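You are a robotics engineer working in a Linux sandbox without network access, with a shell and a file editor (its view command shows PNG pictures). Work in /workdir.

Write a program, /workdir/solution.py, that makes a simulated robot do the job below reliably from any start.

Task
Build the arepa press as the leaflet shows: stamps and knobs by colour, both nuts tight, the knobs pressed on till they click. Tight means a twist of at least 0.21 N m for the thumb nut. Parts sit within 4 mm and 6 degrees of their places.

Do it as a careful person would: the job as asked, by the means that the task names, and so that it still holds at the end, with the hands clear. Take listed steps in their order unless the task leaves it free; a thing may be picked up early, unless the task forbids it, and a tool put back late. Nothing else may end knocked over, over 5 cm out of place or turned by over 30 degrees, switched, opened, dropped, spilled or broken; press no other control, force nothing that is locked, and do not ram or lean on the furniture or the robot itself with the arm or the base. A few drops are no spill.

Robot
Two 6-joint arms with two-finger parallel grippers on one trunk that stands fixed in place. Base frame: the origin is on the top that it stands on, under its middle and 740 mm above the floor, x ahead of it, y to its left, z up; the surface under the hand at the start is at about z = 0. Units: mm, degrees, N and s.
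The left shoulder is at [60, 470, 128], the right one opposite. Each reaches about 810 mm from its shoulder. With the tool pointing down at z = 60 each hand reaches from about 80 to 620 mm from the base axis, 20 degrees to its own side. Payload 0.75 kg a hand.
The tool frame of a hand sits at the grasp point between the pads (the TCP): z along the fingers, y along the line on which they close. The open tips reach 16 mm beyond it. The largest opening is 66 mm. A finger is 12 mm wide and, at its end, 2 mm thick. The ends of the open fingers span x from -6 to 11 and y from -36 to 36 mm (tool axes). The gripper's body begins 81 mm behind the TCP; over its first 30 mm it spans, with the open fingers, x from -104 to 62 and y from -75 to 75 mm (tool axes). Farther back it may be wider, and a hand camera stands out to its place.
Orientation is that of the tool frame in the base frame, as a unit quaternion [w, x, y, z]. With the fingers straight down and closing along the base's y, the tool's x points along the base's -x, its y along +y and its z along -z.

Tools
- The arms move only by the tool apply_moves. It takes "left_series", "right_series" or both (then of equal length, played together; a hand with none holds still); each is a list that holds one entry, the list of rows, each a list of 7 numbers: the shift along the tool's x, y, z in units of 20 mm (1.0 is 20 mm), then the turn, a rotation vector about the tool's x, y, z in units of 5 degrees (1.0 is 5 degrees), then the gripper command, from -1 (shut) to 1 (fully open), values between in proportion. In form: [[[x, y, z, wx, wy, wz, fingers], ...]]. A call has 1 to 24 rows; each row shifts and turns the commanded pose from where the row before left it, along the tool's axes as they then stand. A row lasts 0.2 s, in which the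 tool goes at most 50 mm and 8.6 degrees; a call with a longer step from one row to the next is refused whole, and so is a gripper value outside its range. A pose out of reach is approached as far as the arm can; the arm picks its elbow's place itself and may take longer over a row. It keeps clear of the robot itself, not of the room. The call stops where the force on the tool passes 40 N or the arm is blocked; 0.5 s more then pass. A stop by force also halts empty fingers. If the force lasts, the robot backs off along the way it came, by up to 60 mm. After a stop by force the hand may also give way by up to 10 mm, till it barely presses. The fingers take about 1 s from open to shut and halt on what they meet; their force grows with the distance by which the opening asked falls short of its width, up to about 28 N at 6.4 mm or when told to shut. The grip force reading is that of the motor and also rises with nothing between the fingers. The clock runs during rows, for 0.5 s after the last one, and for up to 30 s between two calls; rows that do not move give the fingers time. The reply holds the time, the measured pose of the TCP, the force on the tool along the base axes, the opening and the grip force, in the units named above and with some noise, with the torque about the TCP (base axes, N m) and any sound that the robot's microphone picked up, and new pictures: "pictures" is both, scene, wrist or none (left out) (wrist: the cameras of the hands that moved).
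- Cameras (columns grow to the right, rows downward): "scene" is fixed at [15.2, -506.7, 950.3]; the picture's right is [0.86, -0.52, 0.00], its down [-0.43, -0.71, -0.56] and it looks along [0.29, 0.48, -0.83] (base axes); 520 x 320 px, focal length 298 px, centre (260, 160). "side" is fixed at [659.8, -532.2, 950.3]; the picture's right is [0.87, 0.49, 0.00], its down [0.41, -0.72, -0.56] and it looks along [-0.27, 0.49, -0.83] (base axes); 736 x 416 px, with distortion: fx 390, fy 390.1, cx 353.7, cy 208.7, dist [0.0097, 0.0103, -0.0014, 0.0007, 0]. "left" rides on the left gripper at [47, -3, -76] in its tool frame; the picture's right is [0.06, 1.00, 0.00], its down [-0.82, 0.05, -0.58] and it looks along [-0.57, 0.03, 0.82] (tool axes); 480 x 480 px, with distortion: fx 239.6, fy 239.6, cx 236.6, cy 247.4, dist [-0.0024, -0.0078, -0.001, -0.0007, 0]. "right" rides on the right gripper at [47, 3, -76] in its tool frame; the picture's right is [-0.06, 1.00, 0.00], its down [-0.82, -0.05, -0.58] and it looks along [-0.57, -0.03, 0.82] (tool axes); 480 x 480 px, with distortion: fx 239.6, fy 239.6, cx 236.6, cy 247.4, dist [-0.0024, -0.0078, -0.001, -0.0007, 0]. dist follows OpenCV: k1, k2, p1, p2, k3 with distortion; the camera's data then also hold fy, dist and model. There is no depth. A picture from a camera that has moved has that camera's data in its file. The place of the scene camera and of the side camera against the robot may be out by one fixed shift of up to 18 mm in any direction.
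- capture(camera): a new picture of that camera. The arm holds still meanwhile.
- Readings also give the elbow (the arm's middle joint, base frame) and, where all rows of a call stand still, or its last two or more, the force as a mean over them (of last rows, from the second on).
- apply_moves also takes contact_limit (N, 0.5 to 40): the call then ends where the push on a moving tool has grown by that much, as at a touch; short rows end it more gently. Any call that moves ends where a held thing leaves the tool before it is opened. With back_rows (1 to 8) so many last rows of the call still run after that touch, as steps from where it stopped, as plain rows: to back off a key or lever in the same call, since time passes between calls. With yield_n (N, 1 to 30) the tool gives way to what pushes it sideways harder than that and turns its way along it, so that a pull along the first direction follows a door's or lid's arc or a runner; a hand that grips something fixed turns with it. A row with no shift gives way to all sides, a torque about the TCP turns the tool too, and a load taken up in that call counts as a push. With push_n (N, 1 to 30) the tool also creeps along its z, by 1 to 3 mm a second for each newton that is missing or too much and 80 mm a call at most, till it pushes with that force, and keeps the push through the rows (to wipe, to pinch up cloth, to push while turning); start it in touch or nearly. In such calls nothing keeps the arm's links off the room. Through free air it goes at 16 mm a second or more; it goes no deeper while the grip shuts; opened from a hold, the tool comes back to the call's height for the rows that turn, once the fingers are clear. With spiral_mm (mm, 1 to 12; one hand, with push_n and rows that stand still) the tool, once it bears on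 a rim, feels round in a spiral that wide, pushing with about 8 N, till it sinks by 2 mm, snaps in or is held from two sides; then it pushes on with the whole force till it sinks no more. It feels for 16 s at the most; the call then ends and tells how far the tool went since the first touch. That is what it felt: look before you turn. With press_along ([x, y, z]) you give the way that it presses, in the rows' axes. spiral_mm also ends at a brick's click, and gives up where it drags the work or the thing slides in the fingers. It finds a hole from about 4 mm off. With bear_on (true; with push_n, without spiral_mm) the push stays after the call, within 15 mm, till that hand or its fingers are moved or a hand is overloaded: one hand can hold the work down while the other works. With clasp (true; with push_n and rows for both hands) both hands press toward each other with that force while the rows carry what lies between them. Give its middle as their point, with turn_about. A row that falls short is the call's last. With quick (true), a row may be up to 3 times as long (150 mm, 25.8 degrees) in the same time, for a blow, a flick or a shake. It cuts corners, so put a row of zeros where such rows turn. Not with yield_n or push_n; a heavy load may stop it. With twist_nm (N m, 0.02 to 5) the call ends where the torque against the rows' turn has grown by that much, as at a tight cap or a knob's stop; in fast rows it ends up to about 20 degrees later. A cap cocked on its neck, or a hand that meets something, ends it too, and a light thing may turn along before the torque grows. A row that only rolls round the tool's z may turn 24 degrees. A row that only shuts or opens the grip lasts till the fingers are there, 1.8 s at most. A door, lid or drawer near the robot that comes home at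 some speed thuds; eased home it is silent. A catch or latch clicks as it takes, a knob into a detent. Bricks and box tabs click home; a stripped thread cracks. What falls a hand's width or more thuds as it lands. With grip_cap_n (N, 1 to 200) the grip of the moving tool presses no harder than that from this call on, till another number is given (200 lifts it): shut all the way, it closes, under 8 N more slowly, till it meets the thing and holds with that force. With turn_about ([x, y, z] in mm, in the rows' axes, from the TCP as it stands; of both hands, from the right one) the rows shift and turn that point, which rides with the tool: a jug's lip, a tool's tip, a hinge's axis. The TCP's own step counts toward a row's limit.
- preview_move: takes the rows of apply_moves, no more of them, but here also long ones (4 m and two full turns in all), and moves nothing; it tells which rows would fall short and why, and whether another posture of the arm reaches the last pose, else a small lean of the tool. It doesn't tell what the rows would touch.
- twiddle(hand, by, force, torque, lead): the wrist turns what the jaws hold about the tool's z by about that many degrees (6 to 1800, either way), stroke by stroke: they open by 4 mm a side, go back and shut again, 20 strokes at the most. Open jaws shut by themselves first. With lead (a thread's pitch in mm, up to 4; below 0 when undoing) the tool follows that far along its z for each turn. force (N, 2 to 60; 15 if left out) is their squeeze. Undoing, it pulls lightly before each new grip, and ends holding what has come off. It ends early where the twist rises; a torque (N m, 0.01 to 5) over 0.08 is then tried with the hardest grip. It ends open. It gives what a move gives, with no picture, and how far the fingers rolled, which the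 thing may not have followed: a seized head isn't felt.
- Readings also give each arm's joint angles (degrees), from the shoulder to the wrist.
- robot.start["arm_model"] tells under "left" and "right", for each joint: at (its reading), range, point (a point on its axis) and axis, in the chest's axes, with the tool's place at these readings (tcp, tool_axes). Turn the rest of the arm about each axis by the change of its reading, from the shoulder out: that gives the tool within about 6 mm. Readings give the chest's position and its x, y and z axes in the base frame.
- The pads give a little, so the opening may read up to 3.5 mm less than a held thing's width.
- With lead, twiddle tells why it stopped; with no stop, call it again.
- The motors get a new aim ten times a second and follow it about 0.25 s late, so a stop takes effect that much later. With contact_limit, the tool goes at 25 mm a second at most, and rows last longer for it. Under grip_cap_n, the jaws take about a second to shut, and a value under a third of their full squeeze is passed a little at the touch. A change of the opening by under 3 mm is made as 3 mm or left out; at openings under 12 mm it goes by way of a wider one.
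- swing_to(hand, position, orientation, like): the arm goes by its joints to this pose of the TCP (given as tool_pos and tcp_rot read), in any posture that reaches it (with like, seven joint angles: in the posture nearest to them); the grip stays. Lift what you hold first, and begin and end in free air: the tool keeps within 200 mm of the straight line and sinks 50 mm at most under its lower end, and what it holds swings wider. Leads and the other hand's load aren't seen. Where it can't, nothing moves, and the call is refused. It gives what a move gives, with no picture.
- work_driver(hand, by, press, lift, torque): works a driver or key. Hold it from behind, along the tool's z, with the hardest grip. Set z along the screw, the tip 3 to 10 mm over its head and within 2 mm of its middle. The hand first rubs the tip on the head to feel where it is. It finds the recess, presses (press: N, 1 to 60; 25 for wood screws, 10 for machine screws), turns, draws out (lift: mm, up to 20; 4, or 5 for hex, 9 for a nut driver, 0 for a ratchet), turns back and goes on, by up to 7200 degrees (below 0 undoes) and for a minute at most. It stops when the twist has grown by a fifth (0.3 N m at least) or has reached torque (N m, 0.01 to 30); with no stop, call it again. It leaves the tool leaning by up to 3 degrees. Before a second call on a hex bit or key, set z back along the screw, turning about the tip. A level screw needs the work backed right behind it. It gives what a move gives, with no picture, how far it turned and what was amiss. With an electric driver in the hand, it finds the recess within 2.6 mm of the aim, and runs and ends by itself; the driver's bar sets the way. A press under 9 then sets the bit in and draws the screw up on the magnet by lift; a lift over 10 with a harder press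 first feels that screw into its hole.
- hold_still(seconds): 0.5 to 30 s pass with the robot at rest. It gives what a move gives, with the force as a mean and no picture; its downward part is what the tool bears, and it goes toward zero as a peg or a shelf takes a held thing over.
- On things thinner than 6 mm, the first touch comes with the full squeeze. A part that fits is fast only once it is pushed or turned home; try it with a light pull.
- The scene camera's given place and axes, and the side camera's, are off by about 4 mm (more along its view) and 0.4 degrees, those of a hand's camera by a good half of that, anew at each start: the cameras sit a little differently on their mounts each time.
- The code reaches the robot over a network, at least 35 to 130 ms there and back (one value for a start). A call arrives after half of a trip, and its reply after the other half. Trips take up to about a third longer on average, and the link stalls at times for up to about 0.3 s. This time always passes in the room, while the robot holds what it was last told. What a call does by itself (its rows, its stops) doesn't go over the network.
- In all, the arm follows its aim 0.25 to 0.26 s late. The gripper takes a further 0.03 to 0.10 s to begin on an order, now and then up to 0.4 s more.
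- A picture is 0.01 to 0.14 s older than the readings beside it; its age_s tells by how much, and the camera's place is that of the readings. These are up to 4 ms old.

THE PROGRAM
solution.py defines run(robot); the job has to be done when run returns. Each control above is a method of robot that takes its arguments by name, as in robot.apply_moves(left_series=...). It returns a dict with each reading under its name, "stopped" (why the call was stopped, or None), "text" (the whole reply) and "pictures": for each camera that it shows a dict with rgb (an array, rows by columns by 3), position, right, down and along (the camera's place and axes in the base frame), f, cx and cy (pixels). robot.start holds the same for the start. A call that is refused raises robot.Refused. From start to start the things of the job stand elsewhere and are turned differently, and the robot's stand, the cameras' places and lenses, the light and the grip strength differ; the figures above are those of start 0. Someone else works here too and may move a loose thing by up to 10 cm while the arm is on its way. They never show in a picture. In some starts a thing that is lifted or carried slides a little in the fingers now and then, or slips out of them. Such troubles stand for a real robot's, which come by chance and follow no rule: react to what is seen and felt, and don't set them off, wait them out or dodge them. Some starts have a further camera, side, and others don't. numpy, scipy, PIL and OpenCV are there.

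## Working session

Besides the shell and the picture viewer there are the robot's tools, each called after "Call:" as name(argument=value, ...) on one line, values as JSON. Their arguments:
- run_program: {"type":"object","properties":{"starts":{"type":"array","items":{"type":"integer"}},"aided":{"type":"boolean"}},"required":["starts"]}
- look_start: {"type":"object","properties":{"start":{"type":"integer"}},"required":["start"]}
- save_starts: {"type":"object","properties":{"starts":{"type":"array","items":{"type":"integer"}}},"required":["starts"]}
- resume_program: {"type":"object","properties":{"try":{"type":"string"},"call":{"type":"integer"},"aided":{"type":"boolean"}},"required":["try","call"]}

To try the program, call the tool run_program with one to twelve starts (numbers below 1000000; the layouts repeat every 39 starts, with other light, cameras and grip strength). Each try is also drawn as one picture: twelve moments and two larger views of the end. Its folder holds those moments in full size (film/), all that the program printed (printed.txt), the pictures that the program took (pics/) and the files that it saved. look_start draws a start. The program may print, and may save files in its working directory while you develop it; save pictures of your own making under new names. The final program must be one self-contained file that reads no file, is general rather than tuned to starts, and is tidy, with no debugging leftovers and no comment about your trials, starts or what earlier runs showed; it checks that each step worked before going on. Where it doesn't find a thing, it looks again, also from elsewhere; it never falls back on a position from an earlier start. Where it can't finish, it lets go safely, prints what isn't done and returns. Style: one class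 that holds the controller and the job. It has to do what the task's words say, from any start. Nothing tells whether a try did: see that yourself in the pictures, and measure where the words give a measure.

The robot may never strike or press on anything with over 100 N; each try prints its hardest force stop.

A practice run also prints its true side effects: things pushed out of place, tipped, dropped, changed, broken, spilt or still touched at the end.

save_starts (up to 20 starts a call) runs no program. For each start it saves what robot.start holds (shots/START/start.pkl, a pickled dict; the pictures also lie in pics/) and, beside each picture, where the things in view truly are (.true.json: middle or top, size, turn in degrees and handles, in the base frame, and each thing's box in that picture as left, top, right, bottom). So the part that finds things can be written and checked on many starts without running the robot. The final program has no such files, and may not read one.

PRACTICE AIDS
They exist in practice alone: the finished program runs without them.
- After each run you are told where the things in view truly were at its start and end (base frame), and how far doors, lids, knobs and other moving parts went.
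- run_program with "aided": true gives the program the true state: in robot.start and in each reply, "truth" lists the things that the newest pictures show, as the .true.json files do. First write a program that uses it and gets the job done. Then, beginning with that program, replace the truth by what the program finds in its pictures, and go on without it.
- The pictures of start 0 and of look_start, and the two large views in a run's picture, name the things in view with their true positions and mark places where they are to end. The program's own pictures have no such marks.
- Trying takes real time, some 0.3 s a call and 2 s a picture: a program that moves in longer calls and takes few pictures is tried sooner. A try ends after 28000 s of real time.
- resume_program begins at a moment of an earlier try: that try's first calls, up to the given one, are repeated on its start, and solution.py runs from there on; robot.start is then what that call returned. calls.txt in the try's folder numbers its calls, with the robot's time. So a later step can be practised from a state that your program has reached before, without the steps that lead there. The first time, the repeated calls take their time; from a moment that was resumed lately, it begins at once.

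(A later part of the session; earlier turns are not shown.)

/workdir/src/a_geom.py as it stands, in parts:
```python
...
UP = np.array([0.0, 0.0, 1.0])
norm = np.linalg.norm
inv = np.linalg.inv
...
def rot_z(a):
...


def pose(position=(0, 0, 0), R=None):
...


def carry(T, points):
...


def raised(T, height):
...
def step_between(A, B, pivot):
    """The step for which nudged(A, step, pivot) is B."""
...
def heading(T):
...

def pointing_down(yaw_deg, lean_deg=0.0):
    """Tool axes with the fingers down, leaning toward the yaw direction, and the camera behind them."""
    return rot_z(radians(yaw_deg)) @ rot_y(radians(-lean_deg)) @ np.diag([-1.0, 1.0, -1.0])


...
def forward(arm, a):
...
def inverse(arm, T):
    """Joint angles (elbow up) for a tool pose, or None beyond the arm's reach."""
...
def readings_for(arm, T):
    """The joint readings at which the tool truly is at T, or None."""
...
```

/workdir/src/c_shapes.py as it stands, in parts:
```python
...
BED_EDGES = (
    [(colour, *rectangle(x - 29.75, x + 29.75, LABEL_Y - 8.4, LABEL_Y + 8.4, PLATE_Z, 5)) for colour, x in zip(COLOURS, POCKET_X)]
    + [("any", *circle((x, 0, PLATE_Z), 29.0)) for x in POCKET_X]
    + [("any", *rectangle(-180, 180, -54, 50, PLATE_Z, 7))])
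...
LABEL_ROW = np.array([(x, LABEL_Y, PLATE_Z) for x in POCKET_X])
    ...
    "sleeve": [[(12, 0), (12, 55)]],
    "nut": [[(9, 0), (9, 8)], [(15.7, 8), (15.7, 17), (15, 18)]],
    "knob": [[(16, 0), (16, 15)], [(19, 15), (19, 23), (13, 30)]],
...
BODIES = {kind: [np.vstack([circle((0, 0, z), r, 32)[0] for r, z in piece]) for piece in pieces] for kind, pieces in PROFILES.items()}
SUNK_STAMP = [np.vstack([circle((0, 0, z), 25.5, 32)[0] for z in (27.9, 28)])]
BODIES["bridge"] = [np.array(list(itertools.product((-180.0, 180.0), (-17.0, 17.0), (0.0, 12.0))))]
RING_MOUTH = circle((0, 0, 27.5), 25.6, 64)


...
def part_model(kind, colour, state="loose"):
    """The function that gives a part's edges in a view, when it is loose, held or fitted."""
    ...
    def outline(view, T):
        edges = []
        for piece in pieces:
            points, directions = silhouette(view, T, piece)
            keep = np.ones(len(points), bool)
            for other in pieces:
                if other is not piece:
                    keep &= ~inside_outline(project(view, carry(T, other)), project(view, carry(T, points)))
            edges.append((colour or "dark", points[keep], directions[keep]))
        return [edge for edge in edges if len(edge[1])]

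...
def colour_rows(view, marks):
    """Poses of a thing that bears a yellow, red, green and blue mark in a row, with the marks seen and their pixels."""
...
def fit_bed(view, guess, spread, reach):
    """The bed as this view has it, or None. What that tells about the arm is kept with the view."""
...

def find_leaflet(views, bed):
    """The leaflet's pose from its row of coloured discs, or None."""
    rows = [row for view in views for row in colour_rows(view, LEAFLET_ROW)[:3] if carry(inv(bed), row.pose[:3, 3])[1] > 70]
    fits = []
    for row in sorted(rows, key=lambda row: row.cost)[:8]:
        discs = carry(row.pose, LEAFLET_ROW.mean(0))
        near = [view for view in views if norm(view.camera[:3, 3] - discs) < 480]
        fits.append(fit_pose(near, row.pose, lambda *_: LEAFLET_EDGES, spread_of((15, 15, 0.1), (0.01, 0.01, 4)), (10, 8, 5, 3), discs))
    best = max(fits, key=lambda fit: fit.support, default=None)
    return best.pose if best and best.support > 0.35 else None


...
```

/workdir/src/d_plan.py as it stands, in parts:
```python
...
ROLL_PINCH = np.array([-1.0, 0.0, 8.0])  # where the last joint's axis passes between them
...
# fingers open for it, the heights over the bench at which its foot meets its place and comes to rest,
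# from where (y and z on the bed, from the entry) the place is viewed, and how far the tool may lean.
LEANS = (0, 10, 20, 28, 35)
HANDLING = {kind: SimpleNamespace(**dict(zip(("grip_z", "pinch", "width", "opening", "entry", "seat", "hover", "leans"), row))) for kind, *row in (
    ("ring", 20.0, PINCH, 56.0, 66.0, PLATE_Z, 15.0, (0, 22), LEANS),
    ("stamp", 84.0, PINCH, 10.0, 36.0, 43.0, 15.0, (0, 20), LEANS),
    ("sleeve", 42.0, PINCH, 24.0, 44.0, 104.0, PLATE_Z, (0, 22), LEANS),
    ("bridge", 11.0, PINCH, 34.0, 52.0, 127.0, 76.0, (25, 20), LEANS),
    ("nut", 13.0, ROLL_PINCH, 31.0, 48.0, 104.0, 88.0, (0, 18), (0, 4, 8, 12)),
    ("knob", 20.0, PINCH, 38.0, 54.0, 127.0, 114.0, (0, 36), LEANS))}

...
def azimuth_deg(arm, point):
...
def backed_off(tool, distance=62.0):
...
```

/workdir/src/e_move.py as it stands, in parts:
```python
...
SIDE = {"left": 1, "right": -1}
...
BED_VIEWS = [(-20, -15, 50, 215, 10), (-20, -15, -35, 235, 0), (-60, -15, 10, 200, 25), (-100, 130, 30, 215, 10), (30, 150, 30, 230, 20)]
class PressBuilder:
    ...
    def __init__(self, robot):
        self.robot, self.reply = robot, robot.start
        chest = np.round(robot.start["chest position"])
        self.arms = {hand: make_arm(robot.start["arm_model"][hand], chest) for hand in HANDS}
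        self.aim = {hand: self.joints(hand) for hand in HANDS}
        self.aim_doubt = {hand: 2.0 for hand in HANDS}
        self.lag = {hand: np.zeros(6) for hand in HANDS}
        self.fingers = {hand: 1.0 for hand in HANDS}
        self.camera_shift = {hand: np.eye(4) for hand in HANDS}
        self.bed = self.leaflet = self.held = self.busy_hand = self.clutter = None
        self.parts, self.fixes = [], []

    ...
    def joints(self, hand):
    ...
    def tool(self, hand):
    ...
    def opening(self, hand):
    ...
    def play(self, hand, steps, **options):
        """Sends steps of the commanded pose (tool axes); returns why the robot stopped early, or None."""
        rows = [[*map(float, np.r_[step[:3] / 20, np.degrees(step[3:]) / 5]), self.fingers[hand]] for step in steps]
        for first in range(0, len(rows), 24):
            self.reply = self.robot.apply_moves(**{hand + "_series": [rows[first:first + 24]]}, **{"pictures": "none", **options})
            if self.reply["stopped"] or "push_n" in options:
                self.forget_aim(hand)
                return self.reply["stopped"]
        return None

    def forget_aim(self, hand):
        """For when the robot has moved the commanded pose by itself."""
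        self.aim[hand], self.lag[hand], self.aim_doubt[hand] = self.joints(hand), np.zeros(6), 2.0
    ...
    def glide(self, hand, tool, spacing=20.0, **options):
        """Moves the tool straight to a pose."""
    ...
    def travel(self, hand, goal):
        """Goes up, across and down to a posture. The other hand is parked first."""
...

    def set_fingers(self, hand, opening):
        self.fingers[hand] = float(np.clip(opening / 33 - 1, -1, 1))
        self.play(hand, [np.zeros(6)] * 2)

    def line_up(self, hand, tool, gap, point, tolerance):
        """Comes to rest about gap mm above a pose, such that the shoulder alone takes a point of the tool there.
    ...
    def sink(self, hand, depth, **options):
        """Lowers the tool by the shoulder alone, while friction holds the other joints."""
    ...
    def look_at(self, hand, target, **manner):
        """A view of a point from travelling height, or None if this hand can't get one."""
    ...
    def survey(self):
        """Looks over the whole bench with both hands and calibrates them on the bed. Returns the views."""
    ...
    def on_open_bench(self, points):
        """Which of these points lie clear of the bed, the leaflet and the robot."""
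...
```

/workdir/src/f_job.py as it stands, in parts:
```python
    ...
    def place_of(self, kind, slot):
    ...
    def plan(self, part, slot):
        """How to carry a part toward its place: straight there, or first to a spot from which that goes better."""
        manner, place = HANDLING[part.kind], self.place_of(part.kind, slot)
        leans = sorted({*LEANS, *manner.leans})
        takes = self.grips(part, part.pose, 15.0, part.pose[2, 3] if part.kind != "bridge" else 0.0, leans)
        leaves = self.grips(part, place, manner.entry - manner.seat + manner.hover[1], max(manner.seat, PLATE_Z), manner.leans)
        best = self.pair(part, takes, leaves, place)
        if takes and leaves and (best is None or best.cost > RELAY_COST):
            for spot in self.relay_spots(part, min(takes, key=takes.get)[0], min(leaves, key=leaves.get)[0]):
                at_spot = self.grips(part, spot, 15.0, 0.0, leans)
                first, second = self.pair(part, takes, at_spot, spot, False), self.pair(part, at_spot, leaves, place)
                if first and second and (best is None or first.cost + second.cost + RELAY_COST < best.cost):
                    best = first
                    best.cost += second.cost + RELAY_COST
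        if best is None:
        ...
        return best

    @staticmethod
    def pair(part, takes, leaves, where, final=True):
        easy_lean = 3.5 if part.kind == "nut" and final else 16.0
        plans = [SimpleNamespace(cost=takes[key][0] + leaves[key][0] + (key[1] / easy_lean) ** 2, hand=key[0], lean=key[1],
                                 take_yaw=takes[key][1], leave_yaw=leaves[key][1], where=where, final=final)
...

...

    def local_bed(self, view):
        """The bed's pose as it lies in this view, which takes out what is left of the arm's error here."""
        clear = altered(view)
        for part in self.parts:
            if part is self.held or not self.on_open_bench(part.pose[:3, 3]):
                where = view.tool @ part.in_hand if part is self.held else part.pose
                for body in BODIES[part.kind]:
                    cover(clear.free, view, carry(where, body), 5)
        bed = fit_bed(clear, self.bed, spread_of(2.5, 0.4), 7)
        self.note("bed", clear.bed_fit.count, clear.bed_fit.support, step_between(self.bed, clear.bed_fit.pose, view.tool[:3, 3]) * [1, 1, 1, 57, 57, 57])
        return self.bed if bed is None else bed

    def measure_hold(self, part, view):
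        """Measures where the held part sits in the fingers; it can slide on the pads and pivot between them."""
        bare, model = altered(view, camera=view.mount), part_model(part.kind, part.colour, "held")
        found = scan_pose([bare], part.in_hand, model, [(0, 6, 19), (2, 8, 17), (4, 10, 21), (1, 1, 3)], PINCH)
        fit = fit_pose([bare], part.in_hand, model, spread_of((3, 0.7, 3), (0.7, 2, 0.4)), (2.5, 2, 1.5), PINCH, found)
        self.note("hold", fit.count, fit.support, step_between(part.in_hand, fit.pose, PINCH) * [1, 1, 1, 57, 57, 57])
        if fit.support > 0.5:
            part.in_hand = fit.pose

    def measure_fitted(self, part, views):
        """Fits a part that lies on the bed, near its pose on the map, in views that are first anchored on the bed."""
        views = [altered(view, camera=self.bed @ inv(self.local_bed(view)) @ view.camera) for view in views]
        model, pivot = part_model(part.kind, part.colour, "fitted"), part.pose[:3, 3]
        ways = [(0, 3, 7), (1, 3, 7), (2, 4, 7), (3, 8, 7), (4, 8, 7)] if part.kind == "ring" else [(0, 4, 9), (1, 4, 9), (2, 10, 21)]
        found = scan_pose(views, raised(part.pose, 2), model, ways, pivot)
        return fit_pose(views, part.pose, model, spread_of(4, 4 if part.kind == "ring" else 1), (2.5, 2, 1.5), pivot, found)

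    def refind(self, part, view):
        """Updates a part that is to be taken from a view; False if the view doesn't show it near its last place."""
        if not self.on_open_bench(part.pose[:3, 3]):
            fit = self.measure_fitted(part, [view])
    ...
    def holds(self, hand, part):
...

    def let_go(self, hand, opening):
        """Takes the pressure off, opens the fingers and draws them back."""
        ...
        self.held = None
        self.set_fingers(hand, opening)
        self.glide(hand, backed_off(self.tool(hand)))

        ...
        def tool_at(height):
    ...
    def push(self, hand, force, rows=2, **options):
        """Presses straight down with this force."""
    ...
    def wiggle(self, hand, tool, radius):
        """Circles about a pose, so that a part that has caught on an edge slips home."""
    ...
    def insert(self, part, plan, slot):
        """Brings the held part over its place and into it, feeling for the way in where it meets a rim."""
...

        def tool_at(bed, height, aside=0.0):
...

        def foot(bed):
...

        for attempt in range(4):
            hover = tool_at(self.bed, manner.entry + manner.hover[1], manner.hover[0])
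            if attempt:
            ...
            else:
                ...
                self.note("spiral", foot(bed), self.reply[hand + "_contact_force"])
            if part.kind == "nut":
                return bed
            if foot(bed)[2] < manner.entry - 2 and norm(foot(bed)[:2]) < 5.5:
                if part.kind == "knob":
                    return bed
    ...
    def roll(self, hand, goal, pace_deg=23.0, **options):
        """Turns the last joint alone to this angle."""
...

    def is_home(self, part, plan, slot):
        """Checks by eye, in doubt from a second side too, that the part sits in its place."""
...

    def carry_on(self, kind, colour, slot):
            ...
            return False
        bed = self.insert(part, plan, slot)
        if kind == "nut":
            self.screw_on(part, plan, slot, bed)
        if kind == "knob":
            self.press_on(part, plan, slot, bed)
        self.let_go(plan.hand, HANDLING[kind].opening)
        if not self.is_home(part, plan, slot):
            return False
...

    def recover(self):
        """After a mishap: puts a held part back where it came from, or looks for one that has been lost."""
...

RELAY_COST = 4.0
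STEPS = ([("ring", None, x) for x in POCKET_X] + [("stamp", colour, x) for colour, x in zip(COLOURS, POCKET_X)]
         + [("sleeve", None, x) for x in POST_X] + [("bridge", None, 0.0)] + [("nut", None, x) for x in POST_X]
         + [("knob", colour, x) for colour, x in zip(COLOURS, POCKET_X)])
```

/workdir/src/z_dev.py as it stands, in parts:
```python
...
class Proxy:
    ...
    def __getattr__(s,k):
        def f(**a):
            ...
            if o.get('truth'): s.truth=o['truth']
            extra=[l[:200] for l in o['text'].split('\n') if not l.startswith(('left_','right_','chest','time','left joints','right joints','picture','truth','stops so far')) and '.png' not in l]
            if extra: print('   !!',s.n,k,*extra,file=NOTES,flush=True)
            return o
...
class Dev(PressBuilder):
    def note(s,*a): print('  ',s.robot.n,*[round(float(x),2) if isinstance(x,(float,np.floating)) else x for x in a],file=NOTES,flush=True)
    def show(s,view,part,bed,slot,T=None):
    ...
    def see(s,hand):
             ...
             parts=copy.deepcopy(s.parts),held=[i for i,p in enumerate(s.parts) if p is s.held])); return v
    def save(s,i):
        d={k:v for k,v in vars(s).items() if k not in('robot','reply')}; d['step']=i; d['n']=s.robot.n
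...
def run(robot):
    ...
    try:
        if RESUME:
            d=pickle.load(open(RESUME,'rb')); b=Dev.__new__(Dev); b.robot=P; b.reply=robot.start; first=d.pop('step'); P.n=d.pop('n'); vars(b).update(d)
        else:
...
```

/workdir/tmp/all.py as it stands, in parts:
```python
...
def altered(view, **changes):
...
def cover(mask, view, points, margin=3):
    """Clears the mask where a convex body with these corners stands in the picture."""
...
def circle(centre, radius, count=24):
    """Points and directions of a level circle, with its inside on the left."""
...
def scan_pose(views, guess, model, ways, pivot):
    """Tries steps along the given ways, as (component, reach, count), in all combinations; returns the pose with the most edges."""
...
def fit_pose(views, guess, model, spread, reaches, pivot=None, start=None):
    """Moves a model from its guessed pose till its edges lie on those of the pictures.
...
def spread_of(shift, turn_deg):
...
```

```bash
cd /workdir && for r in 0 3 6 9; do grep -e PLAN -e ' home' runs/012_start$r/notes.txt | awk '/PLAN/{k=$3} /home/{print k,$0}' ; done | sed 's/  */ /g' | grep -v -e ^ring -e ^knob -e ^nut | sort | cut -d' ' -f1,4- | paste - - - ; grep -B3 -A3 -h "out of reach" runs/012_*/notes.txt | cut -c1-420; grep -h -B4 -A3 "held thing" runs/012_start[036]/notes.txt | cut -c1-200
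```

```text
bridge 136 0.77 [ 0.9 -0.3 -0.5] 0.12	bridge 137 0.77 [-1.2 0.8 -0.7] 0.42	bridge 139 0.76 [ 1.5 -0.3 0.1] 0.18
sleeve 71 0.77 [ 1.8 2.4 -3.6] 0.21	sleeve 65 0.83 [ 0.4 1.1 -2.7] 0.26	sleeve 57 0.86 [ 0.5 0.3 -2. ] 0.4
sleeve 60 0.87 [-2.4 -0.2 -2.5] 0.16	sleeve 73 0.85 [-2.9 2.1 -4.3] 0.32	sleeve 54 0.87 [-3.1 -0. -2.4] 0.06
stamp 75 0.93 [-0.4 2.6 -3.9] 0.97	stamp 70 0.94 [ 0.3 0.9 -4.9] 0.54	stamp 70 0.93 [ 1.4 2.9 -6.7] 0.63
stamp 67 0.93 [ 2.5 1.6 -9.3] 0.7	stamp 74 0.95 [ 3. 3.2 -6.3] 0.34	stamp 71 0.93 [ 0.6 2.4 -5.7] 0.68
stamp 73 0.93 [ 2.7 3.5 -7.5] 0.73	stamp 71 0.92 [ 3.7 2.8 -9.2] 0.79	stamp 71 0.9 [ 1. 1.6 -5.4] 0.08
stamp 76 0.92 [ 0.3 1.6 -5.4] 0.36	stamp 73 0.93 [-1. 2.9 -6.3] 0.86	stamp 68 0.91 [-0.1 1.8 -6.2] 0.28
stamp 68 0.91 [ 0.1 1.2 -4.6] 0.38	stamp 70 0.91 [-0.7 0.5 -3.4] 0.33	stamp 66 0.88 [ 0.6 1.4 -5.4] 0.18
   404 home 72 0.57 [-1.1 -3.5  5.6] 0.64
   404 STATE 12 t 1083.9 real 1274
   404 PLAN nut None 162.0 [ 452.3 -241.8    0. ] right 0 0.2 True
   !! 405 apply_moves left hand out of reach, approached as far as the arm can: row 2 (row 2: joint 6 at its end (1 is at the shoulder); short by 13.0 mm and 1.0 degrees)
   !! 406 apply_moves left hand out of reach, approached as far as the arm can: row 9 (row 9: the arm is stretched; short by 10.0 mm and 6.0 degrees)
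   408 refind [ 0.5  0.1 -0.7] 35 1.0
   410 refind [-0.1  0.5 -0.3] 57 0.95
   412 line_up [ 1.1  2.  -0. ] [-0.1  0.2 -0.5  0.5  0.1 -0.2]
```

```bash
cd /workdir && python - <<'E'
s=open('src/c_shapes.py').read()
s=s.replace('"nut": [[(9, 0), (9, 8)], [(15.7, 8), (15.7, 17), (15, 18)]],','"nut": [[(9, 0), (9, 7)], [(15.3, 7), (15.3, 16.5), (14.3, 18)]],')
s=s.replace('circle((0, 0, z), 25.5, 32)[0] for z in (27.9, 28)','circle((0, 0, z), 24.5, 32)[0] for z in (27.9, 28)')
s=s.replace('RING_MOUTH = circle((0, 0, 27.5), 25.6, 64)','RING_MOUTH = circle((0, 0, 27.5), 25.6, 64)\nNUT_INSERT = circle((0, 0, 18), 5.6, 24)')
s=s.replace('''        edges = []
        for piece in pieces:''','''        edges = [("yellow", *NUT_INSERT)] if kind == "nut" and state != "loose" else []
        for piece in pieces:''')
open('src/c_shapes.py','w').write(s)

s=open('src/e_move.py').read()
s=s.replace('''            if self.reply["stopped"] or "push_n" in options:
''','''            self.snapped |= any(sound in str(self.reply.get("heard")) for sound in ("snap", "click"))
            if self.reply["stopped"] or "push_n" in options:
''')
s=s.replace('''                return self.reply["stopped"]
        return None
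''','''                return self.reply["stopped"]
            if "out of reach" in self.reply["text"]:
                self.forget_aim(hand)
        return None
''')
s=s.replace("self.parts, self.fixes = [], []","self.parts, self.fixes, self.snapped = [], [], False")
s=s.replace('''    def set_fingers(self''','''    def roll(self, hand, goal, pace_deg=23.0, advance=0.0, **options):
        """Turns the last joint alone to this angle, while the tool advances along its axis."""
        arm, turn = self.arms[hand], goal - self.aim[hand][5]
        count = int(abs(turn) / radians(pace_deg)) + 1
        self.aim[hand] = np.r_[inverse(arm, forward(arm, self.aim[hand]) @ pose(UP * advance))[:5], goal]
        return self.play(hand, [np.array([0, 0, advance, 0, 0, turn]) / count] * count + [np.zeros(6)], **options)

    def set_fingers(self''')
open('src/e_move.py','w').write(s)

s=open('src/d_plan.py').read()
s=s.replace('104.0, 88.0, (0, 18), (0, 4, 8, 12)),','104.0, 88.0, (0, 18), LEANS),').replace('127.0, 114.0, (0, 36), LEANS','127.0, 115.0, (0, 36), LEANS')
s=s.replace(', LEANS),','),').replace(', LEANS))}','))}').replace(', "hover", "leans")',', "hover")')
s=s.replace("from where (y and z on the bed, from the entry) the place is viewed, and how far the tool may lean.","and from where (y and z on the bed, from the entry) the place is viewed.")
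s+='''

def screwing_pose(arm, nut_foot, roll):
    """The tool on a nut with its last joint at this angle, and as upright as the arm's reach allows."""
    for lean in range(0, 13):
        R = pointing_down(azimuth_deg(arm, nut_foot), lean)
        a = readings_for(arm, pose(nut_foot + UP * HANDLING["nut"].grip_z - R @ ROLL_PINCH, R))
        if a is not None and a[2] > radians(24):
            R = R @ rot_z(roll - a[5])
            return pose(nut_foot + UP * HANDLING["nut"].grip_z - R @ ROLL_PINCH, R)
    return None
'''
open('src/d_plan.py','w').write(s)

s=open('src/f_job.py').read()
s=s.replace('''        leans = sorted({*LEANS, *manner.leans})
''','').replace(", 0.0, leans)",", 0.0)").replace(" else 0.0, leans)"," else 0.0)").replace(", manner.leans)",")")
s=s.replace('''        best = self.pair(part, takes, leaves, place)
''','''        if part.kind == "nut":
            leaves = {key: leaves[key] for key in leaves if screwing_pose(self.arms[key[0]], place[:3, 3], 0.0) is not None}
        best = self.pair(part, takes, leaves, place)
''')
s=s.replace('''        easy_lean = 3.5 if part.kind == "nut" and final else 16.0
''','').replace("easy_lean","16")
s=s.replace("self.pair(part, ","self.pair(").replace("def pair(part, ","def pair(")
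a=s.index('    def local_bed'); b=s.index('    def measure_hold')
s=s[:a]+'''    def local_bed(self, view):
        """The bed's pose as it lies in this view, which takes out what is left of the arm's error here; or None.

        If the bed has moved, the map is brought up to date."""
        clear = altered(view)
        for part in self.parts:
            if part is self.held or not self.on_open_bench(part.pose[:3, 3]):
                where = view.tool @ part.in_hand if part is self.held else part.pose
                for body in BODIES[part.kind]:
                    cover(clear.free, view, carry(where, body), 5)
        bed = fit_bed(clear, self.bed, spread_of(2.5, 0.4), 7)
        self.note("bed", clear.bed_fit.count, clear.bed_fit.support, step_between(self.bed, clear.bed_fit.pose, view.tool[:3, 3]) * [1, 1, 1, 57, 57, 57])
        if bed is None:
            bed = find_moved_bed(clear, self.bed)
        if bed is not None and norm((carry(bed, LABEL_ROW) - carry(self.bed, LABEL_ROW))[:, :2], axis=1).max() > 3.5:
            self.note("BED MOVED", bed[:3, 3] - self.bed[:3, 3], degrees(heading(bed) - heading(self.bed)))
            for part in self.parts:
                if part.slot is not None:
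                    part.pose = levelled(bed) @ inv(self.bed) @ part.pose
            self.bed = levelled(bed)
        return bed

    def refind_bed(self, hand):
        """Looks for the bed from travelling height."""
        for x, y, turn, height, lean in BED_VIEWS:
            target = carry(self.bed, (x * SIDE[hand], y, 0))
            view = self.look_at(hand, target, turn_deg=turn * SIDE[hand], height=height + 40, least_lean=lean)
            if view and self.local_bed(view) is not None:
                return
        raise RuntimeError("the bed was not found")

'''+s[b:]
s=s.replace('''        views = [altered(view, camera=self.bed @ inv(self.local_bed(view)) @ view.camera) for view in views]
''','''        beds = [self.local_bed(view) for view in views]
        views = [view if bed is None else altered(view, camera=self.bed @ inv(bed) @ view.camera) for view, bed in zip(views, beds)]
''')
a=s.index('        for attempt in range(4):\n            hover'); b=s.index('    def is_home')
s=s[:a]+'''        lowered = False
        for _ in range(5):
            hover = tool_at(self.bed, manner.entry + manner.hover[1], manner.hover[0])
            if lowered:
                self.glide(hand, raised(self.tool(hand), manner.entry + 15 - foot(self.bed)[2]), pace=15.0)
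                self.glide(hand, hover)
            else:
                self.travel(hand, readings_for(self.arms[hand], hover))
            view = self.see(hand)
            bed = self.local_bed(view)
            lowered = bed is not None and norm(foot(bed)[:2] - (0, manner.hover[0])) < 15
            if not lowered:
                self.refind_bed(hand)
                continue
            self.measure_hold(part, view)
            self.show(view, part, bed, slot)
            self.line_up(hand, tool_at(bed, manner.entry), 5.0, part.in_hand[:3, 3], 0.7)
            self.note("lined", foot(bed))
            self.sink(hand, 16)
            self.note("sunk", foot(bed), self.reply[hand + "_contact_force"])
            if foot(bed)[2] > manner.entry - 4:
                self.push(hand, 9, spiral_mm=4)
                self.note("spiral", foot(bed), self.reply[hand + "_contact_force"])
            if foot(bed)[2] > manner.entry - (5 if part.kind in ("nut", "knob") else 2) or norm(foot(bed)[:2]) > 5.5:
                continue
            if part.kind in ("nut", "knob"):
                return
            for _ in range(4):
                before = foot(bed)[2]
                self.glide(hand, tool_at(bed, max(manner.seat - 4, before - 45)), pace=7.0)
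                self.note("down", foot(bed), self.reply[hand + "_contact_force"])
                if part.kind == "ring" or foot(bed)[2] > max(manner.seat + 3, before - 35):
                    self.wiggle(hand, tool_at(bed, max(manner.seat - 6, foot(bed)[2] - 10)), 3.0)
                    self.note("wiggled", foot(bed), self.reply[hand + "_contact_force"])
                if foot(bed)[2] < manner.seat + 3:
                    return
        raise RuntimeError(f"the {part.kind} would not go in")

    def measure_nut(self, nut, views, height_doubt):
        """Updates where a nut sits on its post; its height shows only in views from two sides."""
        model = part_model("nut", None, "fitted")
        found = scan_pose(views, nut.pose, model, [(0, 5, 15), (1, 5, 15), (2, 2 * height_doubt, 9)], nut.pose[:3, 3])
        fit = fit_pose(views, nut.pose, model, spread_of((4, 4, height_doubt), 0.3), (2.5, 2, 1.5), start=found)
        self.note("nut", fit.count, fit.support, carry(inv(self.bed), fit.pose[:3, 3]))
        if fit.support < 0.45:
            raise RuntimeError("the nut is not on its post")
        nut.pose = pose(fit.pose[:3, 3])

    def stroke(self, hand, nut, way):
        """Grips the nut afresh and turns it, on (way 1) or off (-1), as far as the wrist goes. True if it ends tight."""
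        arm = self.arms[hand]
        end = way * (min(arm.high[5], -arm.low[5]) - radians(9))
        self.roll(hand, -end)
        self.measure_nut(nut, [self.see(hand)], 0.5)
        self.line_up(hand, screwing_pose(arm, nut.pose[:3, 3], -end), 0.0, ROLL_PINCH, 1.0)
        self.set_fingers(hand, 0)
        tight, start = False, self.joints(hand)[5]
        if self.holds(hand, nut):
            if way < 0:
                self.roll(hand, end, 12.0, -THREAD_PITCH)
            elif self.roll(hand, end, 9.0, THREAD_PITCH + 1, twist_nm=0.25):
                tight = self.tighten(hand, end + radians(3))
        nut.pose = raised(nut.pose, (start - self.joints(hand)[5]) / (2 * pi) * THREAD_PITCH)
        self.note("stroke", degrees(self.joints(hand)[5] - start), self.opening(hand), tight)
        self.set_fingers(hand, 43)
        return tight

    def tighten(self, hand, end):
        """Turns on in small steps till the twist has read tight twice running; False if the nut turns freely."""
        twists = [0.0]
        while min(twists[-2:]) < TIGHT_READING:
            if len(twists) > 14 or self.aim[hand][5] > end:
                return False
            self.roll(hand, self.aim[hand][5] + radians(3))
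            twists.append(-self.tool(hand)[:3, 2] @ self.reply[hand + "_wrist_torque"])
            self.note("twist", twists[-1], degrees(self.joints(hand)[5]))
        return True

    def screw_on(self, hand, nut, slot):
        """Runs a nut that has been put on its post down the thread, till it is tight on the bridge."""
        place = self.place_of("nut", slot)
        nut.pose = raised(place, THREAD_LENGTH)
        self.glide(hand, backed_off(screwing_pose(self.arms[hand], nut.pose[:3, 3], self.joints(hand)[5]), 12))
        for _ in range(24):
            if self.stroke(hand, nut, 1):
                views = [self.see(hand)]
                self.roll(hand, self.aim[hand][5] - np.sign(self.aim[hand][5]) * radians(150))
                self.measure_nut(nut, views + [self.see(hand)], 3.0)
                if nut.pose[2, 3] < place[2, 3] + 3:
                    self.glide(hand, backed_off(self.tool(hand)))
                    return
                while nut.pose[2, 3] < place[2, 3] + THREAD_LENGTH + 1:
                    self.stroke(hand, nut, -1)
        raise RuntimeError("the nut would not screw on")

    def press_on(self, hand):
        """Presses the held knob home, harder each time, till it is heard to click."""
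        for force in (18, 25, 30, 30):
            if not self.snapped:
                self.push(hand, force, 8)
                self.note("pressed", self.tool(hand)[2, 3], self.reply[hand + "_contact_force"])
        if not self.snapped:
            raise RuntimeError("the knob would not click")

'''+s[b:]
s=s.replace('''        bed = self.insert(part, plan, slot)
        if kind == "nut":
            self.screw_on(part, plan, slot, bed)
        if kind == "knob":
            self.press_on(part, plan, slot, bed)
        self.let_go(plan.hand, HANDLING[kind].opening)
''','''        self.snapped = False
        self.insert(part, plan, slot)
        if kind == "knob":
            self.press_on(plan.hand)
        self.let_go(plan.hand, HANDLING[kind].opening, 15.0 if kind == "nut" else 62.0)
        if kind == "nut":
            self.screw_on(plan.hand, part, slot)
''')
s=s.replace("def let_go(self, hand, opening):","def let_go(self, hand, opening, distance=62.0):").replace('''        self.set_fingers(hand, opening)
        self.glide(hand, backed_off(self.tool(hand)))''','''        self.set_fingers(hand, opening)
        self.glide(hand, backed_off(self.tool(hand), distance))''')
s=s.replace("RELAY_COST = 4.0","RELAY_COST = 4.0\nTHREAD_PITCH, THREAD_LENGTH = 1.25, 7.5\nTIGHT_READING = 0.38  # N m: the 0.21 asked for, the wrist's own friction, and a margin")
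open('src/f_job.py','w').write(s)

s=open('src/c_shapes.py').read()
s=s.replace('''def find_leaflet(''','''def find_moved_bed(view, last):
    """The bed in a view whose camera is trusted, some way from where it last was; or None."""
    slid = scan_pose([view], last, lambda *_: BED_EDGES[:4], [(0, 16, 17), (1, 16, 17), (5, 6, 13)], view.tool[:3, 3])
    for guess in [slid] + [row.pose for row in colour_rows(view, LABEL_ROW)[:3]]:
        bed = fit_bed(view, guess, spread_of((6, 6, 2), (0.4, 0.4, 2)), 8)
        if bed is not None:
            return bed
    return None


def find_leaflet(''')
open('src/c_shapes.py','w').write(s)
s=open('src/a_geom.py').read()
s=s.replace('''def pointing_down(''','''def levelled(T):
    """The pose on the bench's top that is nearest to T."""
    return pose(T[:3, 3] * (1, 1, 0), rot_z(heading(T)))


def pointing_down(''')
open('src/a_geom.py','w').write(s)
s=open('src/z_dev.py').read()
s=s.replace("    def save(s,i):","""    def recover(s):
        if s.held and not s.holds(s.busy_hand,s.held):
            s.note('DROP',s.held.kind,s.tool(s.busy_hand)[:3,3]); p=s.held; s.held=None; s.parts=[q for q in s.parts if q is not p]; s.set_fingers(s.busy_hand,66); s.lost=p; s.save(50)
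            s.look_at(s.busy_hand,s.tool(s.busy_hand)[:3,3]*(1,1,0),height=250.); s.survey(); raise ValueError('dropped')
        super().recover()
    def save(s,i):""")
s=s.replace("vars(b).update(d)","b.snapped=False; vars(b).update(d)").replace("for l in o['text'].split('\\n') if not","for l in o['text'].split('\\n') if l and not")
open('src/z_dev.py','w').write(s)
E
./mk "LAST=14" "RESUME='/workdir/runs/012_start3/state11.pkl'"
```

```text
(no output)
```

Call:
resume_program(try="012_start3", call=352, aided=true)

```text
start 3: the program ran to its end; ended at 1320 s after 250 calls; force stops 0; side effects: none; picture: runs/016_start3/film.png
truly, at the start (base frame, mm): arepa press bed middle [305.0, -90.0, 52.0], turned -89.0 degrees; mould ring middle [295.0, -426.0, 14.0], turned -179.0 degrees; yellow dough stamp middle [211.0, -521.0, 56.0], turned 144.0 degrees; mould ring middle [6.0, 153.0, 14.0], turned 4.0 degrees; red dough stamp middle [186.0, 168.0, 56.0], turned 70.0 degrees; mould ring middle [515.0, -403.0, 14.0], turned 31.0 degrees; green dough stamp middle [330.0, -567.0, 56.0], turned 79.0 degrees; mould ring middle [407.0, 99.0, 14.0], turned -179.0 degrees; blue dough stamp middle [362.0, 261.0, 56.0], turned 73.0 degrees; guide bridge middle [95.0, -108.0, 17.0], turned -86.0 degrees; spacer sleeve middle [255.0, 217.0, 28.0], turned 98.0 degrees; spacer sleeve middle [431.0, -157.0, 28.0], turned 93.0 degrees; yellow palm knob middle [556.0, 187.0, 15.0], turned 98.0 degrees; red palm knob middle [410.0, -371.0, 15.0], turned -58.0 degrees; green palm knob middle [344.0, 182.0, 15.0], turned 39.0 degrees; blue palm knob middle [223.0, -325.0, 15.0], turned -64.0 degrees
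truly, at the end (base frame, mm): arepa press bed middle [305.0, -90.0, 52.0], turned -89.0 degrees; mould ring middle [309.0, -199.0, 29.0], turned -131.0 degrees; yellow dough stamp middle [303.0, 19.0, 71.0], turned -106.0 degrees; mould ring middle [304.0, 18.0, 29.0], turned -35.0 degrees; red dough stamp middle [306.0, -54.0, 71.0], turned 72.0 degrees; mould ring middle [308.0, -126.0, 29.0], turned 75.0 degrees; green dough stamp middle [307.0, -126.0, 71.0], turned 155.0 degrees; mould ring middle [306.0, -54.0, 29.0], turned 150.0 degrees; blue dough stamp middle [308.0, -198.0, 71.0], turned 4.0 degrees; guide bridge middle [306.0, -90.0, 82.0], turned -89.0 degrees; spacer sleeve middle [304.0, 72.0, 49.0], turned 82.0 degrees; spacer sleeve middle [309.0, -251.0, 49.0], turned 127.0 degrees; yellow palm knob middle [556.0, 187.0, 15.0], turned 98.0 degrees; red palm knob middle [410.0, -371.0, 15.0], turned -58.0 degrees; green palm knob middle [344.0, 182.0, 15.0], turned 39.0 degrees; blue palm knob middle [223.0, -325.0, 15.0], turned -64.0 degrees
failed in step 11 RuntimeError('the nut could not be fitted')
```

```bash
cd /workdir && W=200 ./nt 016_start3 11 17 refind | head -120
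```

```text
 352 STATE 11 t 719.7 real 0
 352 PLAN nut None -162.0 [413.5 -80.1 0. ] right 20 2.7 True
 359 gripped 28.2 26.4
 362 bed 22 0.95 [-0.7 1.1 -1.8 0. 0. -0.2]
 364 bed 159 1.0 [ 0.1 0.3 0.2 -0. 0.1 0.1]
 366 bed 21 1.0 [-0.8 1.1 -1.9 -0. 0. -0.2]
 368 bed 159 1.0 [ 0.2 0.3 0.3 -0. 0.1 0.1]
 370 bed 21 1.0 [-0.6 1.1 -1.9 -0. 0. -0.2]
 372 bed 157 1.0 [ 0.1 0.3 0.3 -0.1 0.1 0.1]
 374 bed 21 1.0 [-0.8 1.3 -1.9 0. 0. -0.1]
 376 bed 159 1.0 [ 0.3 0.4 0.1 -0. 0.1 0.1]
 378 bed 20 1.0 [-0.5 1.2 -1.8 -0. 0. -0.2]
 380 bed 159 1.0 [ 0.1 0.3 0.2 -0.1 0.1 0.1]
 380 TROUBLE the nut would not go in
 383 hold 66 0.85 [ 0.7 0.1 -0.2 -0. 1. 0. ]
 387 PLAN nut None -162.0 [413.6 -76.8 0. ] right 20 2.7 True
 395 gripped 27.9 25.6
 398 bed 22 1.0 [-0.7 1.2 -2. -0. 0. -0.3]
 400 bed 161 1.0 [ 0.2 0.2 0.2 -0. 0.1 0.1]
 402 bed 21 1.0 [-0.7 1.3 -1.7 0. 0. -0.2]
 404 bed 159 1.0 [ 0.2 0.4 0.2 -0.1 0.1 0.1]
 406 bed 20 1.0 [-0.8 1.1 -1.8 -0. 0. -0.2]
 408 bed 159 1.0 [ 0.3 0. 0.3 -0. 0.1 0.1]
 410 bed 20 1.0 [-0.6 1.4 -1.6 0. 0. -0.2]
 412 bed 157 1.0 [ 0. 0.2 0.3 -0.1 0.1 0.2]
 414 bed 20 1.0 [-0.7 1.1 -1.8 -0. 0. -0.2]
 416 bed 157 1.0 [ 0.3 0.4 0.5 -0.1 0. 0.1]
 416 TROUBLE the nut would not go in
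 419 hold 66 0.8 [ 0.5 -0.2 -0.4 -0. 1.1 0. ]
 423 PLAN nut None -162.0 [412.2 -69.2 0. ] right 20 2.7 True
 431 gripped 27.9 26.3
 434 bed 22 1.0 [-0.6 1.5 -1.8 0. 0. -0.2]
 436 bed 159 1.0 [ 0.2 0.2 0.2 -0. 0.1 0.2]
 438 bed 24 0.96 [-0.6 1. -2. -0. 0. -0.2]
 440 bed 159 1.0 [-0. 0.3 0.3 -0.1 0.1 0.1]
 442 bed 21 1.0 [-0.7 1.4 -1.9 0. 0. -0.1]
 444 bed 157 1.0 [ 0.2 0.3 0.2 -0. 0.1 0.2]
 446 bed 22 1.0 [-0.8 1. -1.9 0. 0. -0.1]
 448 bed 161 1.0 [0.2 0.4 0.3 0. 0.1 0.1]
 450 bed 21 1.0 [-0.9 1.1 -1.9 -0. 0. -0.2]
 452 bed 161 1.0 [-0. 0.3 0.1 -0. 0.1 0.2]
 452 TROUBLE the nut would not go in
 454 hold 63 0.86 [ 1.1 0. -0.9 0. 1.5 -0. ]
 458 PLAN nut None -162.0 [408.5 -64.4 0. ] right 20 2.7 True
 467 gripped 27.9 26.1
 470 bed 21 0.95 [-0.8 1.3 -1.8 0. 0. -0.1]
 472 bed 157 1.0 [ 0.4 0.5 0.1 -0. 0. 0.1]
 474 bed 22 1.0 [-0.8 1.3 -1.9 -0. 0. -0.2]
 476 bed 158 1.0 [ 0.2 0.2 0.1 -0.1 0.1 0.1]
 478 bed 20 1.0 [-0.8 1.4 -1.7 0. 0. -0.2]
 480 bed 158 1.0 [ 0.1 0.4 0.2 -0.1 0.1 0.1]
 482 bed 21 0.95 [-0.9 1.3 -1.8 0. 0. -0.2]
 484 bed 160 1.0 [ 0.1 0.2 0.3 -0. 0.1 0.1]
 486 bed 22 1.0 [-0.8 1.3 -2. -0. 0. -0.2]
 488 bed 160 1.0 [ 0.3 0.3 0.3 -0. 0.1 0.1]
 488 TROUBLE the nut would not go in
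 491 hold 61 0.85 [ 0.6 0.2 -1.1 -0. 1.5 -0. ]
 495 PLAN nut None -162.0 [405.5 -59.3 0. ] right 20 2.7 True
 503 gripped 28.2 25.5
 506 bed 21 1.0 [-0.8 1.4 -1.8 0. 0. -0.1]
 508 bed 161 1.0 [ 0.1 0.2 0.1 -0. 0.1 0.2]
 510 bed 20 1.0 [-0.5 1.4 -1.8 0. -0. -0.2]
 512 bed 159 1.0 [ 0.2 0.4 0.3 -0.1 0.1 0.1]
 514 bed 21 1.0 [-0.6 1.2 -1.8 0. 0. -0.2]
 516 bed 158 1.0 [ 0.3 0.2 0.1 -0. 0.1 0.1]
 518 bed 20 1.0 [-0.8 1.2 -1.7 0. 0. -0.2]
 520 bed 159 1.0 [0.3 0.2 0.2 0. 0.1 0.1]
 522 bed 20 1.0 [-0.8 1.3 -1.8 0. 0. -0.2]
 524 bed 161 1.0 [-0. 0.5 0.4 -0. 0.1 0.1]
 524 TROUBLE the nut would not go in
 527 hold 72 0.85 [ 0.3 0.2 1.1 -0.1 0.4 0. ]
 531 PLAN nut None -162.0 [403.2 -54.8 0. ] right 20 2.8 True
 539 gripped 27.9 26.2
 542 bed 21 1.0 [-0.9 1.3 -1.7 0. 0. -0.2]
 544 bed 159 1.0 [ 0.1 0.2 0.1 -0.1 0.1 0.1]
 546 bed 21 1.0 [-0.5 1.2 -1.9 0. -0. -0.2]
 548 bed 157 1.0 [ 0.1 0.3 0.3 -0. 0.1 0.1]
 550 bed 21 1.0 [-0.7 1.4 -1.8 0. 0. -0.1]
 552 bed 158 1.0 [0.3 0.3 0.2 0. 0.1 0.1]
 554 bed 21 1.0 [-0.6 1.2 -1.9 -0. 0. -0.2]
 556 bed 157 1.0 [ 0.2 0.2 0.1 -0. 0.1 0.1]
 558 bed 22 0.95 [-0.9 1.5 -2. 0. 0. -0.2]
 560 bed 159 1.0 [ 0.2 0.3 0.2 -0. 0.1 0.1]
 560 TROUBLE the nut would not go in
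 563 hold 65 0.83 [ 0.8 0.5 -0.7 0. 1.2 -0. ]
 567 PLAN nut None -162.0 [401.3 -51.8 0. ] right 20 3.1 True
 574 gripped 27.9 26.0
 577 bed 20 1.0 [-0.8 1.2 -1.8 0. 0. -0.2]
 579 bed 157 1.0 [ 0.4 0.2 0.1 -0. 0.1 0.1]
 581 bed 20 1.0 [-0.7 1. -1.9 -0. 0. -0.2]
 583 bed 157 1.0 [ 0.3 0.3 0.4 -0. 0.1 0.1]
 585 bed 19 1.0 [-0.7 1.4 -1.7 0. 0. -0.2]
 587 bed 157 1.0 [0.2 0.5 0.3 0. 0.1 0.1]
 589 bed 21 0.95 [-0.9 1.5 -1.9 0. 0. -0.2]
 591 bed 160 1.0 [ 0.2 0.3 -0. -0. 0.1 0.1]
 593 bed 19 1.0 [-0.5 1.2 -1.7 0. 0. -0.1]
 595 bed 159 1.0 [ 0.1 0.3 0.2 -0.1 0.1 0.1]
 595 TROUBLE the nut would not go in
 598 hold 75 0.88 [ 0.4 0.4 0.4 -0. 1. 0. ]
Traceback (most recent call last):
 File "solution.py", line 1608, in run
 if STEP not in SKIP: b.fit_part(*STEPS[STEP])
 ~~~~~~~~~~^^^^^^^^^^^^^^
 File "solution.py", line 1543, in fit_part
 raise RuntimeError(f"the {kind} could not be fitted")
RuntimeError: the nut could not be fitted
```

```bash
cd /workdir && python - <<'E'
s=open('src/f_job.py').read()
s=s.replace('''        lowered = False
        for _ in range(5):''','''        lowered = bed_checked = False
        for _ in range(5):''')
s=s.replace('''            bed = self.local_bed(view)
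            lowered = bed is not None and norm(foot(bed)[:2] - (0, manner.hover[0])) < 15
            if not lowered:
                self.refind_bed(hand)
                continue
''','''            bed = self.local_bed(view)
            if bed is None and not bed_checked:
                self.refind_bed(hand)
                lowered, bed_checked = False, True
                continue
            bed = self.bed if bed is None else bed
            lowered = norm(foot(bed)[:2] - (0, manner.hover[0])) < 15
            if not lowered:
                continue
''')
open('src/f_job.py','w').write(s)
E
./mk "LAST=14" "RESUME='/workdir/runs/012_start3/state11.pkl'"
```

```text
(no output)
```

Call:
resume_program(try="012_start3", call=352, aided=true)

```text
start 3: the program ran to its end; ended at 1217 s after 223 calls; force stops 0; side effects: none; picture: runs/017_start3/film.png
truly, at the start (base frame, mm): arepa press bed middle [305.0, -90.0, 52.0], turned -89.0 degrees; mould ring middle [295.0, -426.0, 14.0], turned -179.0 degrees; yellow dough stamp middle [211.0, -521.0, 56.0], turned 144.0 degrees; mould ring middle [6.0, 153.0, 14.0], turned 4.0 degrees; red dough stamp middle [186.0, 168.0, 56.0], turned 70.0 degrees; mould ring middle [515.0, -403.0, 14.0], turned 31.0 degrees; green dough stamp middle [330.0, -567.0, 56.0], turned 79.0 degrees; mould ring middle [407.0, 99.0, 14.0], turned -179.0 degrees; blue dough stamp middle [362.0, 261.0, 56.0], turned 73.0 degrees; guide bridge middle [95.0, -108.0, 17.0], turned -86.0 degrees; spacer sleeve middle [255.0, 217.0, 28.0], turned 98.0 degrees; spacer sleeve middle [431.0, -157.0, 28.0], turned 93.0 degrees; yellow palm knob middle [556.0, 187.0, 15.0], turned 98.0 degrees; red palm knob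 middle [410.0, -371.0, 15.0], turned -58.0 degrees; green palm knob middle [344.0, 182.0, 15.0], turned 39.0 degrees; blue palm knob middle [223.0, -325.0, 15.0], turned -64.0 degrees
truly, at the end (base frame, mm): arepa press bed middle [304.0, -90.0, 52.0], turned -89.0 degrees; mould ring middle [309.0, -199.0, 29.0], turned -131.0 degrees; yellow dough stamp middle [304.0, 18.0, 71.0], turned -107.0 degrees; mould ring middle [304.0, 18.0, 29.0], turned -35.0 degrees; red dough stamp middle [306.0, -54.0, 71.0], turned 72.0 degrees; mould ring middle [308.0, -126.0, 29.0], turned 75.0 degrees; green dough stamp middle [307.0, -126.0, 71.0], turned 155.0 degrees; mould ring middle [306.0, -54.0, 29.0], turned 150.0 degrees; blue dough stamp middle [308.0, -198.0, 71.0], turned 4.0 degrees; guide bridge middle [306.0, -90.0, 82.0], turned -89.0 degrees; spacer sleeve middle [304.0, 73.0, 48.0], turned 83.0 degrees; spacer sleeve middle [309.0, -251.0, 48.0], turned 127.0 degrees; yellow palm knob middle [304.0, 18.0, 130.0], turned 82.0 degrees; red palm knob middle [410.0, -371.0, 15.0], turned -58.0 degrees; green palm knob middle [344.0, 182.0, 15.0], turned 39.0 degrees; blue palm knob middle [223.0, -325.0, 15.0], turned -64.0 degrees
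all steps done
```

```bash
cd /workdir && W=200 ./nt 017_start3 11 17 refind | cut -c1-130 | head -90
```

```text
 352 STATE 11 t 719.7 real 0
 352 PLAN nut None -162.0 [413.5 -80.1 0. ] right 20 2.7 True
 359 gripped 27.9 26.4
 362 bed 21 1.0 [-0.7 1.4 -1.9 0. 0. -0.2]
 364 bed 157 1.0 [ 0.1 0.4 0.2 -0. 0.1 0.1]
 366 bed 21 1.0 [-0.6 1.4 -1.8 0. 0. -0.2]
 366 hold 62 0.9 [ 0.7 0.2 -1.1 -0. 1.7 0. ]
 369 lined [ -1.1 0.2 111.3]
 370 sunk [ 0.1 -0.2 105.2] [-3.6, -7.7, 11.6]
 !! 371 the right tool went since the first touch: [-0.4, -1.4, -8.3] stopped in row 2 (right hand): it sank and bears again, or i
 371 spiral [ 1.2 -0.4 97.1] [-1.9, 0.1, 1.2]
 377 nut 98 0.69 [-162.2 0.1 95.8]
 384 stroke 331.09 28.2 False
 387 nut 98 0.74 [-162.1 -0. 94.7]
 392 stroke 331.44 28.2 False
 395 nut 109 0.65 [-162.2 0.5 94.1]
 400 stroke 331.36 28.4 False
 403 nut 104 0.66 [-162.2 0.5 93.2]
 409 stroke 330.92 29.0 False
 412 nut 102 0.75 [-162.1 0.3 92.2]
 419 stroke 331.07 28.2 False
 422 nut 106 0.71 [-162.5 0.6 91.5]
 428 stroke 330.92 28.2 False
 431 nut 107 0.66 [-162.7 0.7 90.6]
 !! 436 stopped in row 11 (right hand): the torque grew by the amount asked
 437 twist 0.12 -75.24
 438 twist 0.17 -72.81
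 439 twist 0.12 -69.67
 440 twist 0.21 -66.76
 441 twist 0.22 -64.14
 442 twist 0.25 -61.05
 443 twist 0.25 -57.83
 444 twist 0.23 -55.04
 445 twist 0.26 -52.19
 446 twist 0.28 -49.02
 447 twist 0.23 -45.77
 448 twist 0.19 -42.96
 449 twist 0.19 -39.73
 450 twist 0.12 -36.58
 450 stroke 129.19 28.4 False
 453 nut 99 0.64 [-162.6 0.6 90.3]
 !! 459 stopped in row 14 (right hand): the torque grew by the amount asked
 460 twist 0.35 -47.1
 461 twist 0.47 -44.66
 462 twist 0.54 -41.95
 462 stroke 123.91 29.0 True
 466 nut 207 0.65 [-162.6 0.2 88.6]
 468 bed 92 1.0 [-0.7 0.5 0.9 -0. 0.1 0. ]
 468 home 78 0.91 [-0.4 -0.3 3. ] 0.21
 468 STATE 12 t 974.2 real 515
 468 PLAN nut None 162.0 [ 452.3 -241.8 0. ] right 0 0.2 True
 476 gripped 28.6 26.3
 479 bed 78 0.9 [-0.2 -1. 0.2 -0. -0.1 0. ]
 479 hold 75 0.83 [ 0.2 0. -1. 0.2 1.5 -0. ]
 482 lined [ -0.7 0.7 111.4]
 483 sunk [-0.5 -0.5 96.9] [-4.4, -4.6, 7.5]
 489 nut 99 0.77 [161.7 0.5 96.1]
 495 stroke 330.31 28.2 False
 498 nut 109 0.68 [161.9 0.5 95.4]
 503 stroke 330.51 30.1 False
 506 nut 109 0.72 [161.3 1.2 94.8]
 511 stroke 330.45 28.8 False
 514 nut 109 0.65 [161.3 1.5 94.5]
 519 stroke 330.89 27.9 False
 522 nut 107 0.61 [161.2 1.3 93.4]
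 527 stroke 330.6 29.3 False
 530 nut 108 0.62 [161.3 1.6 92.3]
 535 stroke 330.42 29.7 False
 538 nut 109 0.65 [161.2 1.7 91.3]
 !! 543 stopped in row 24 (right hand): the torque grew by the amount asked
 544 twist 0.35 42.16
 545 twist 0.57 44.29
 546 twist 0.57 46.97
 546 stroke 212.6 27.9 True
 550 nut 209 0.67 [161.4 0.2 88.8]
 552 bed 83 0.99 [ 0.1 -1.1 0.3 0. 0. 0. ]
 552 home 81 0.85 [-0.9 0.6 2.4] 0.09
 552 STATE 13 t 1166.8 real 875
 552 PLAN knob yellow -108.0 [557.8 183.8 0. ] left 20 1.6 True
 561 gripped 36.3 25.7
 564 bed 133 1.0 [-0.7 -0.4 0. 0. -0.1 -0.1]
 564 hold 73 0.95 [-0.9 0.2 2.6 -0.1 -0.2 0. ]
 564 est [ 0.6 3.5 165.9] true [ -0.9 1.9 167. ] tilt 1 
 566 lined [ 0.5 -0.4 130.8]
 567 sunk [ -0.5 -0.3 116.3] [-0.4, 0.5, 3.2]
 568 pressed 144.93 [2.8, -5.6, 22.4]
 !! 569 heard: snap
 569 pressed 144.13 [0.5, -1.0, 30.4]
 573 bed 75 0.96 [-0.2 0.2 -0.4 -0.1 0. 0. ]
 573 home 91 0.84 [ 2.7 1. -0.7] 0.33
```

```bash
cd /workdir && ./mk
```

```text
(no output)
```

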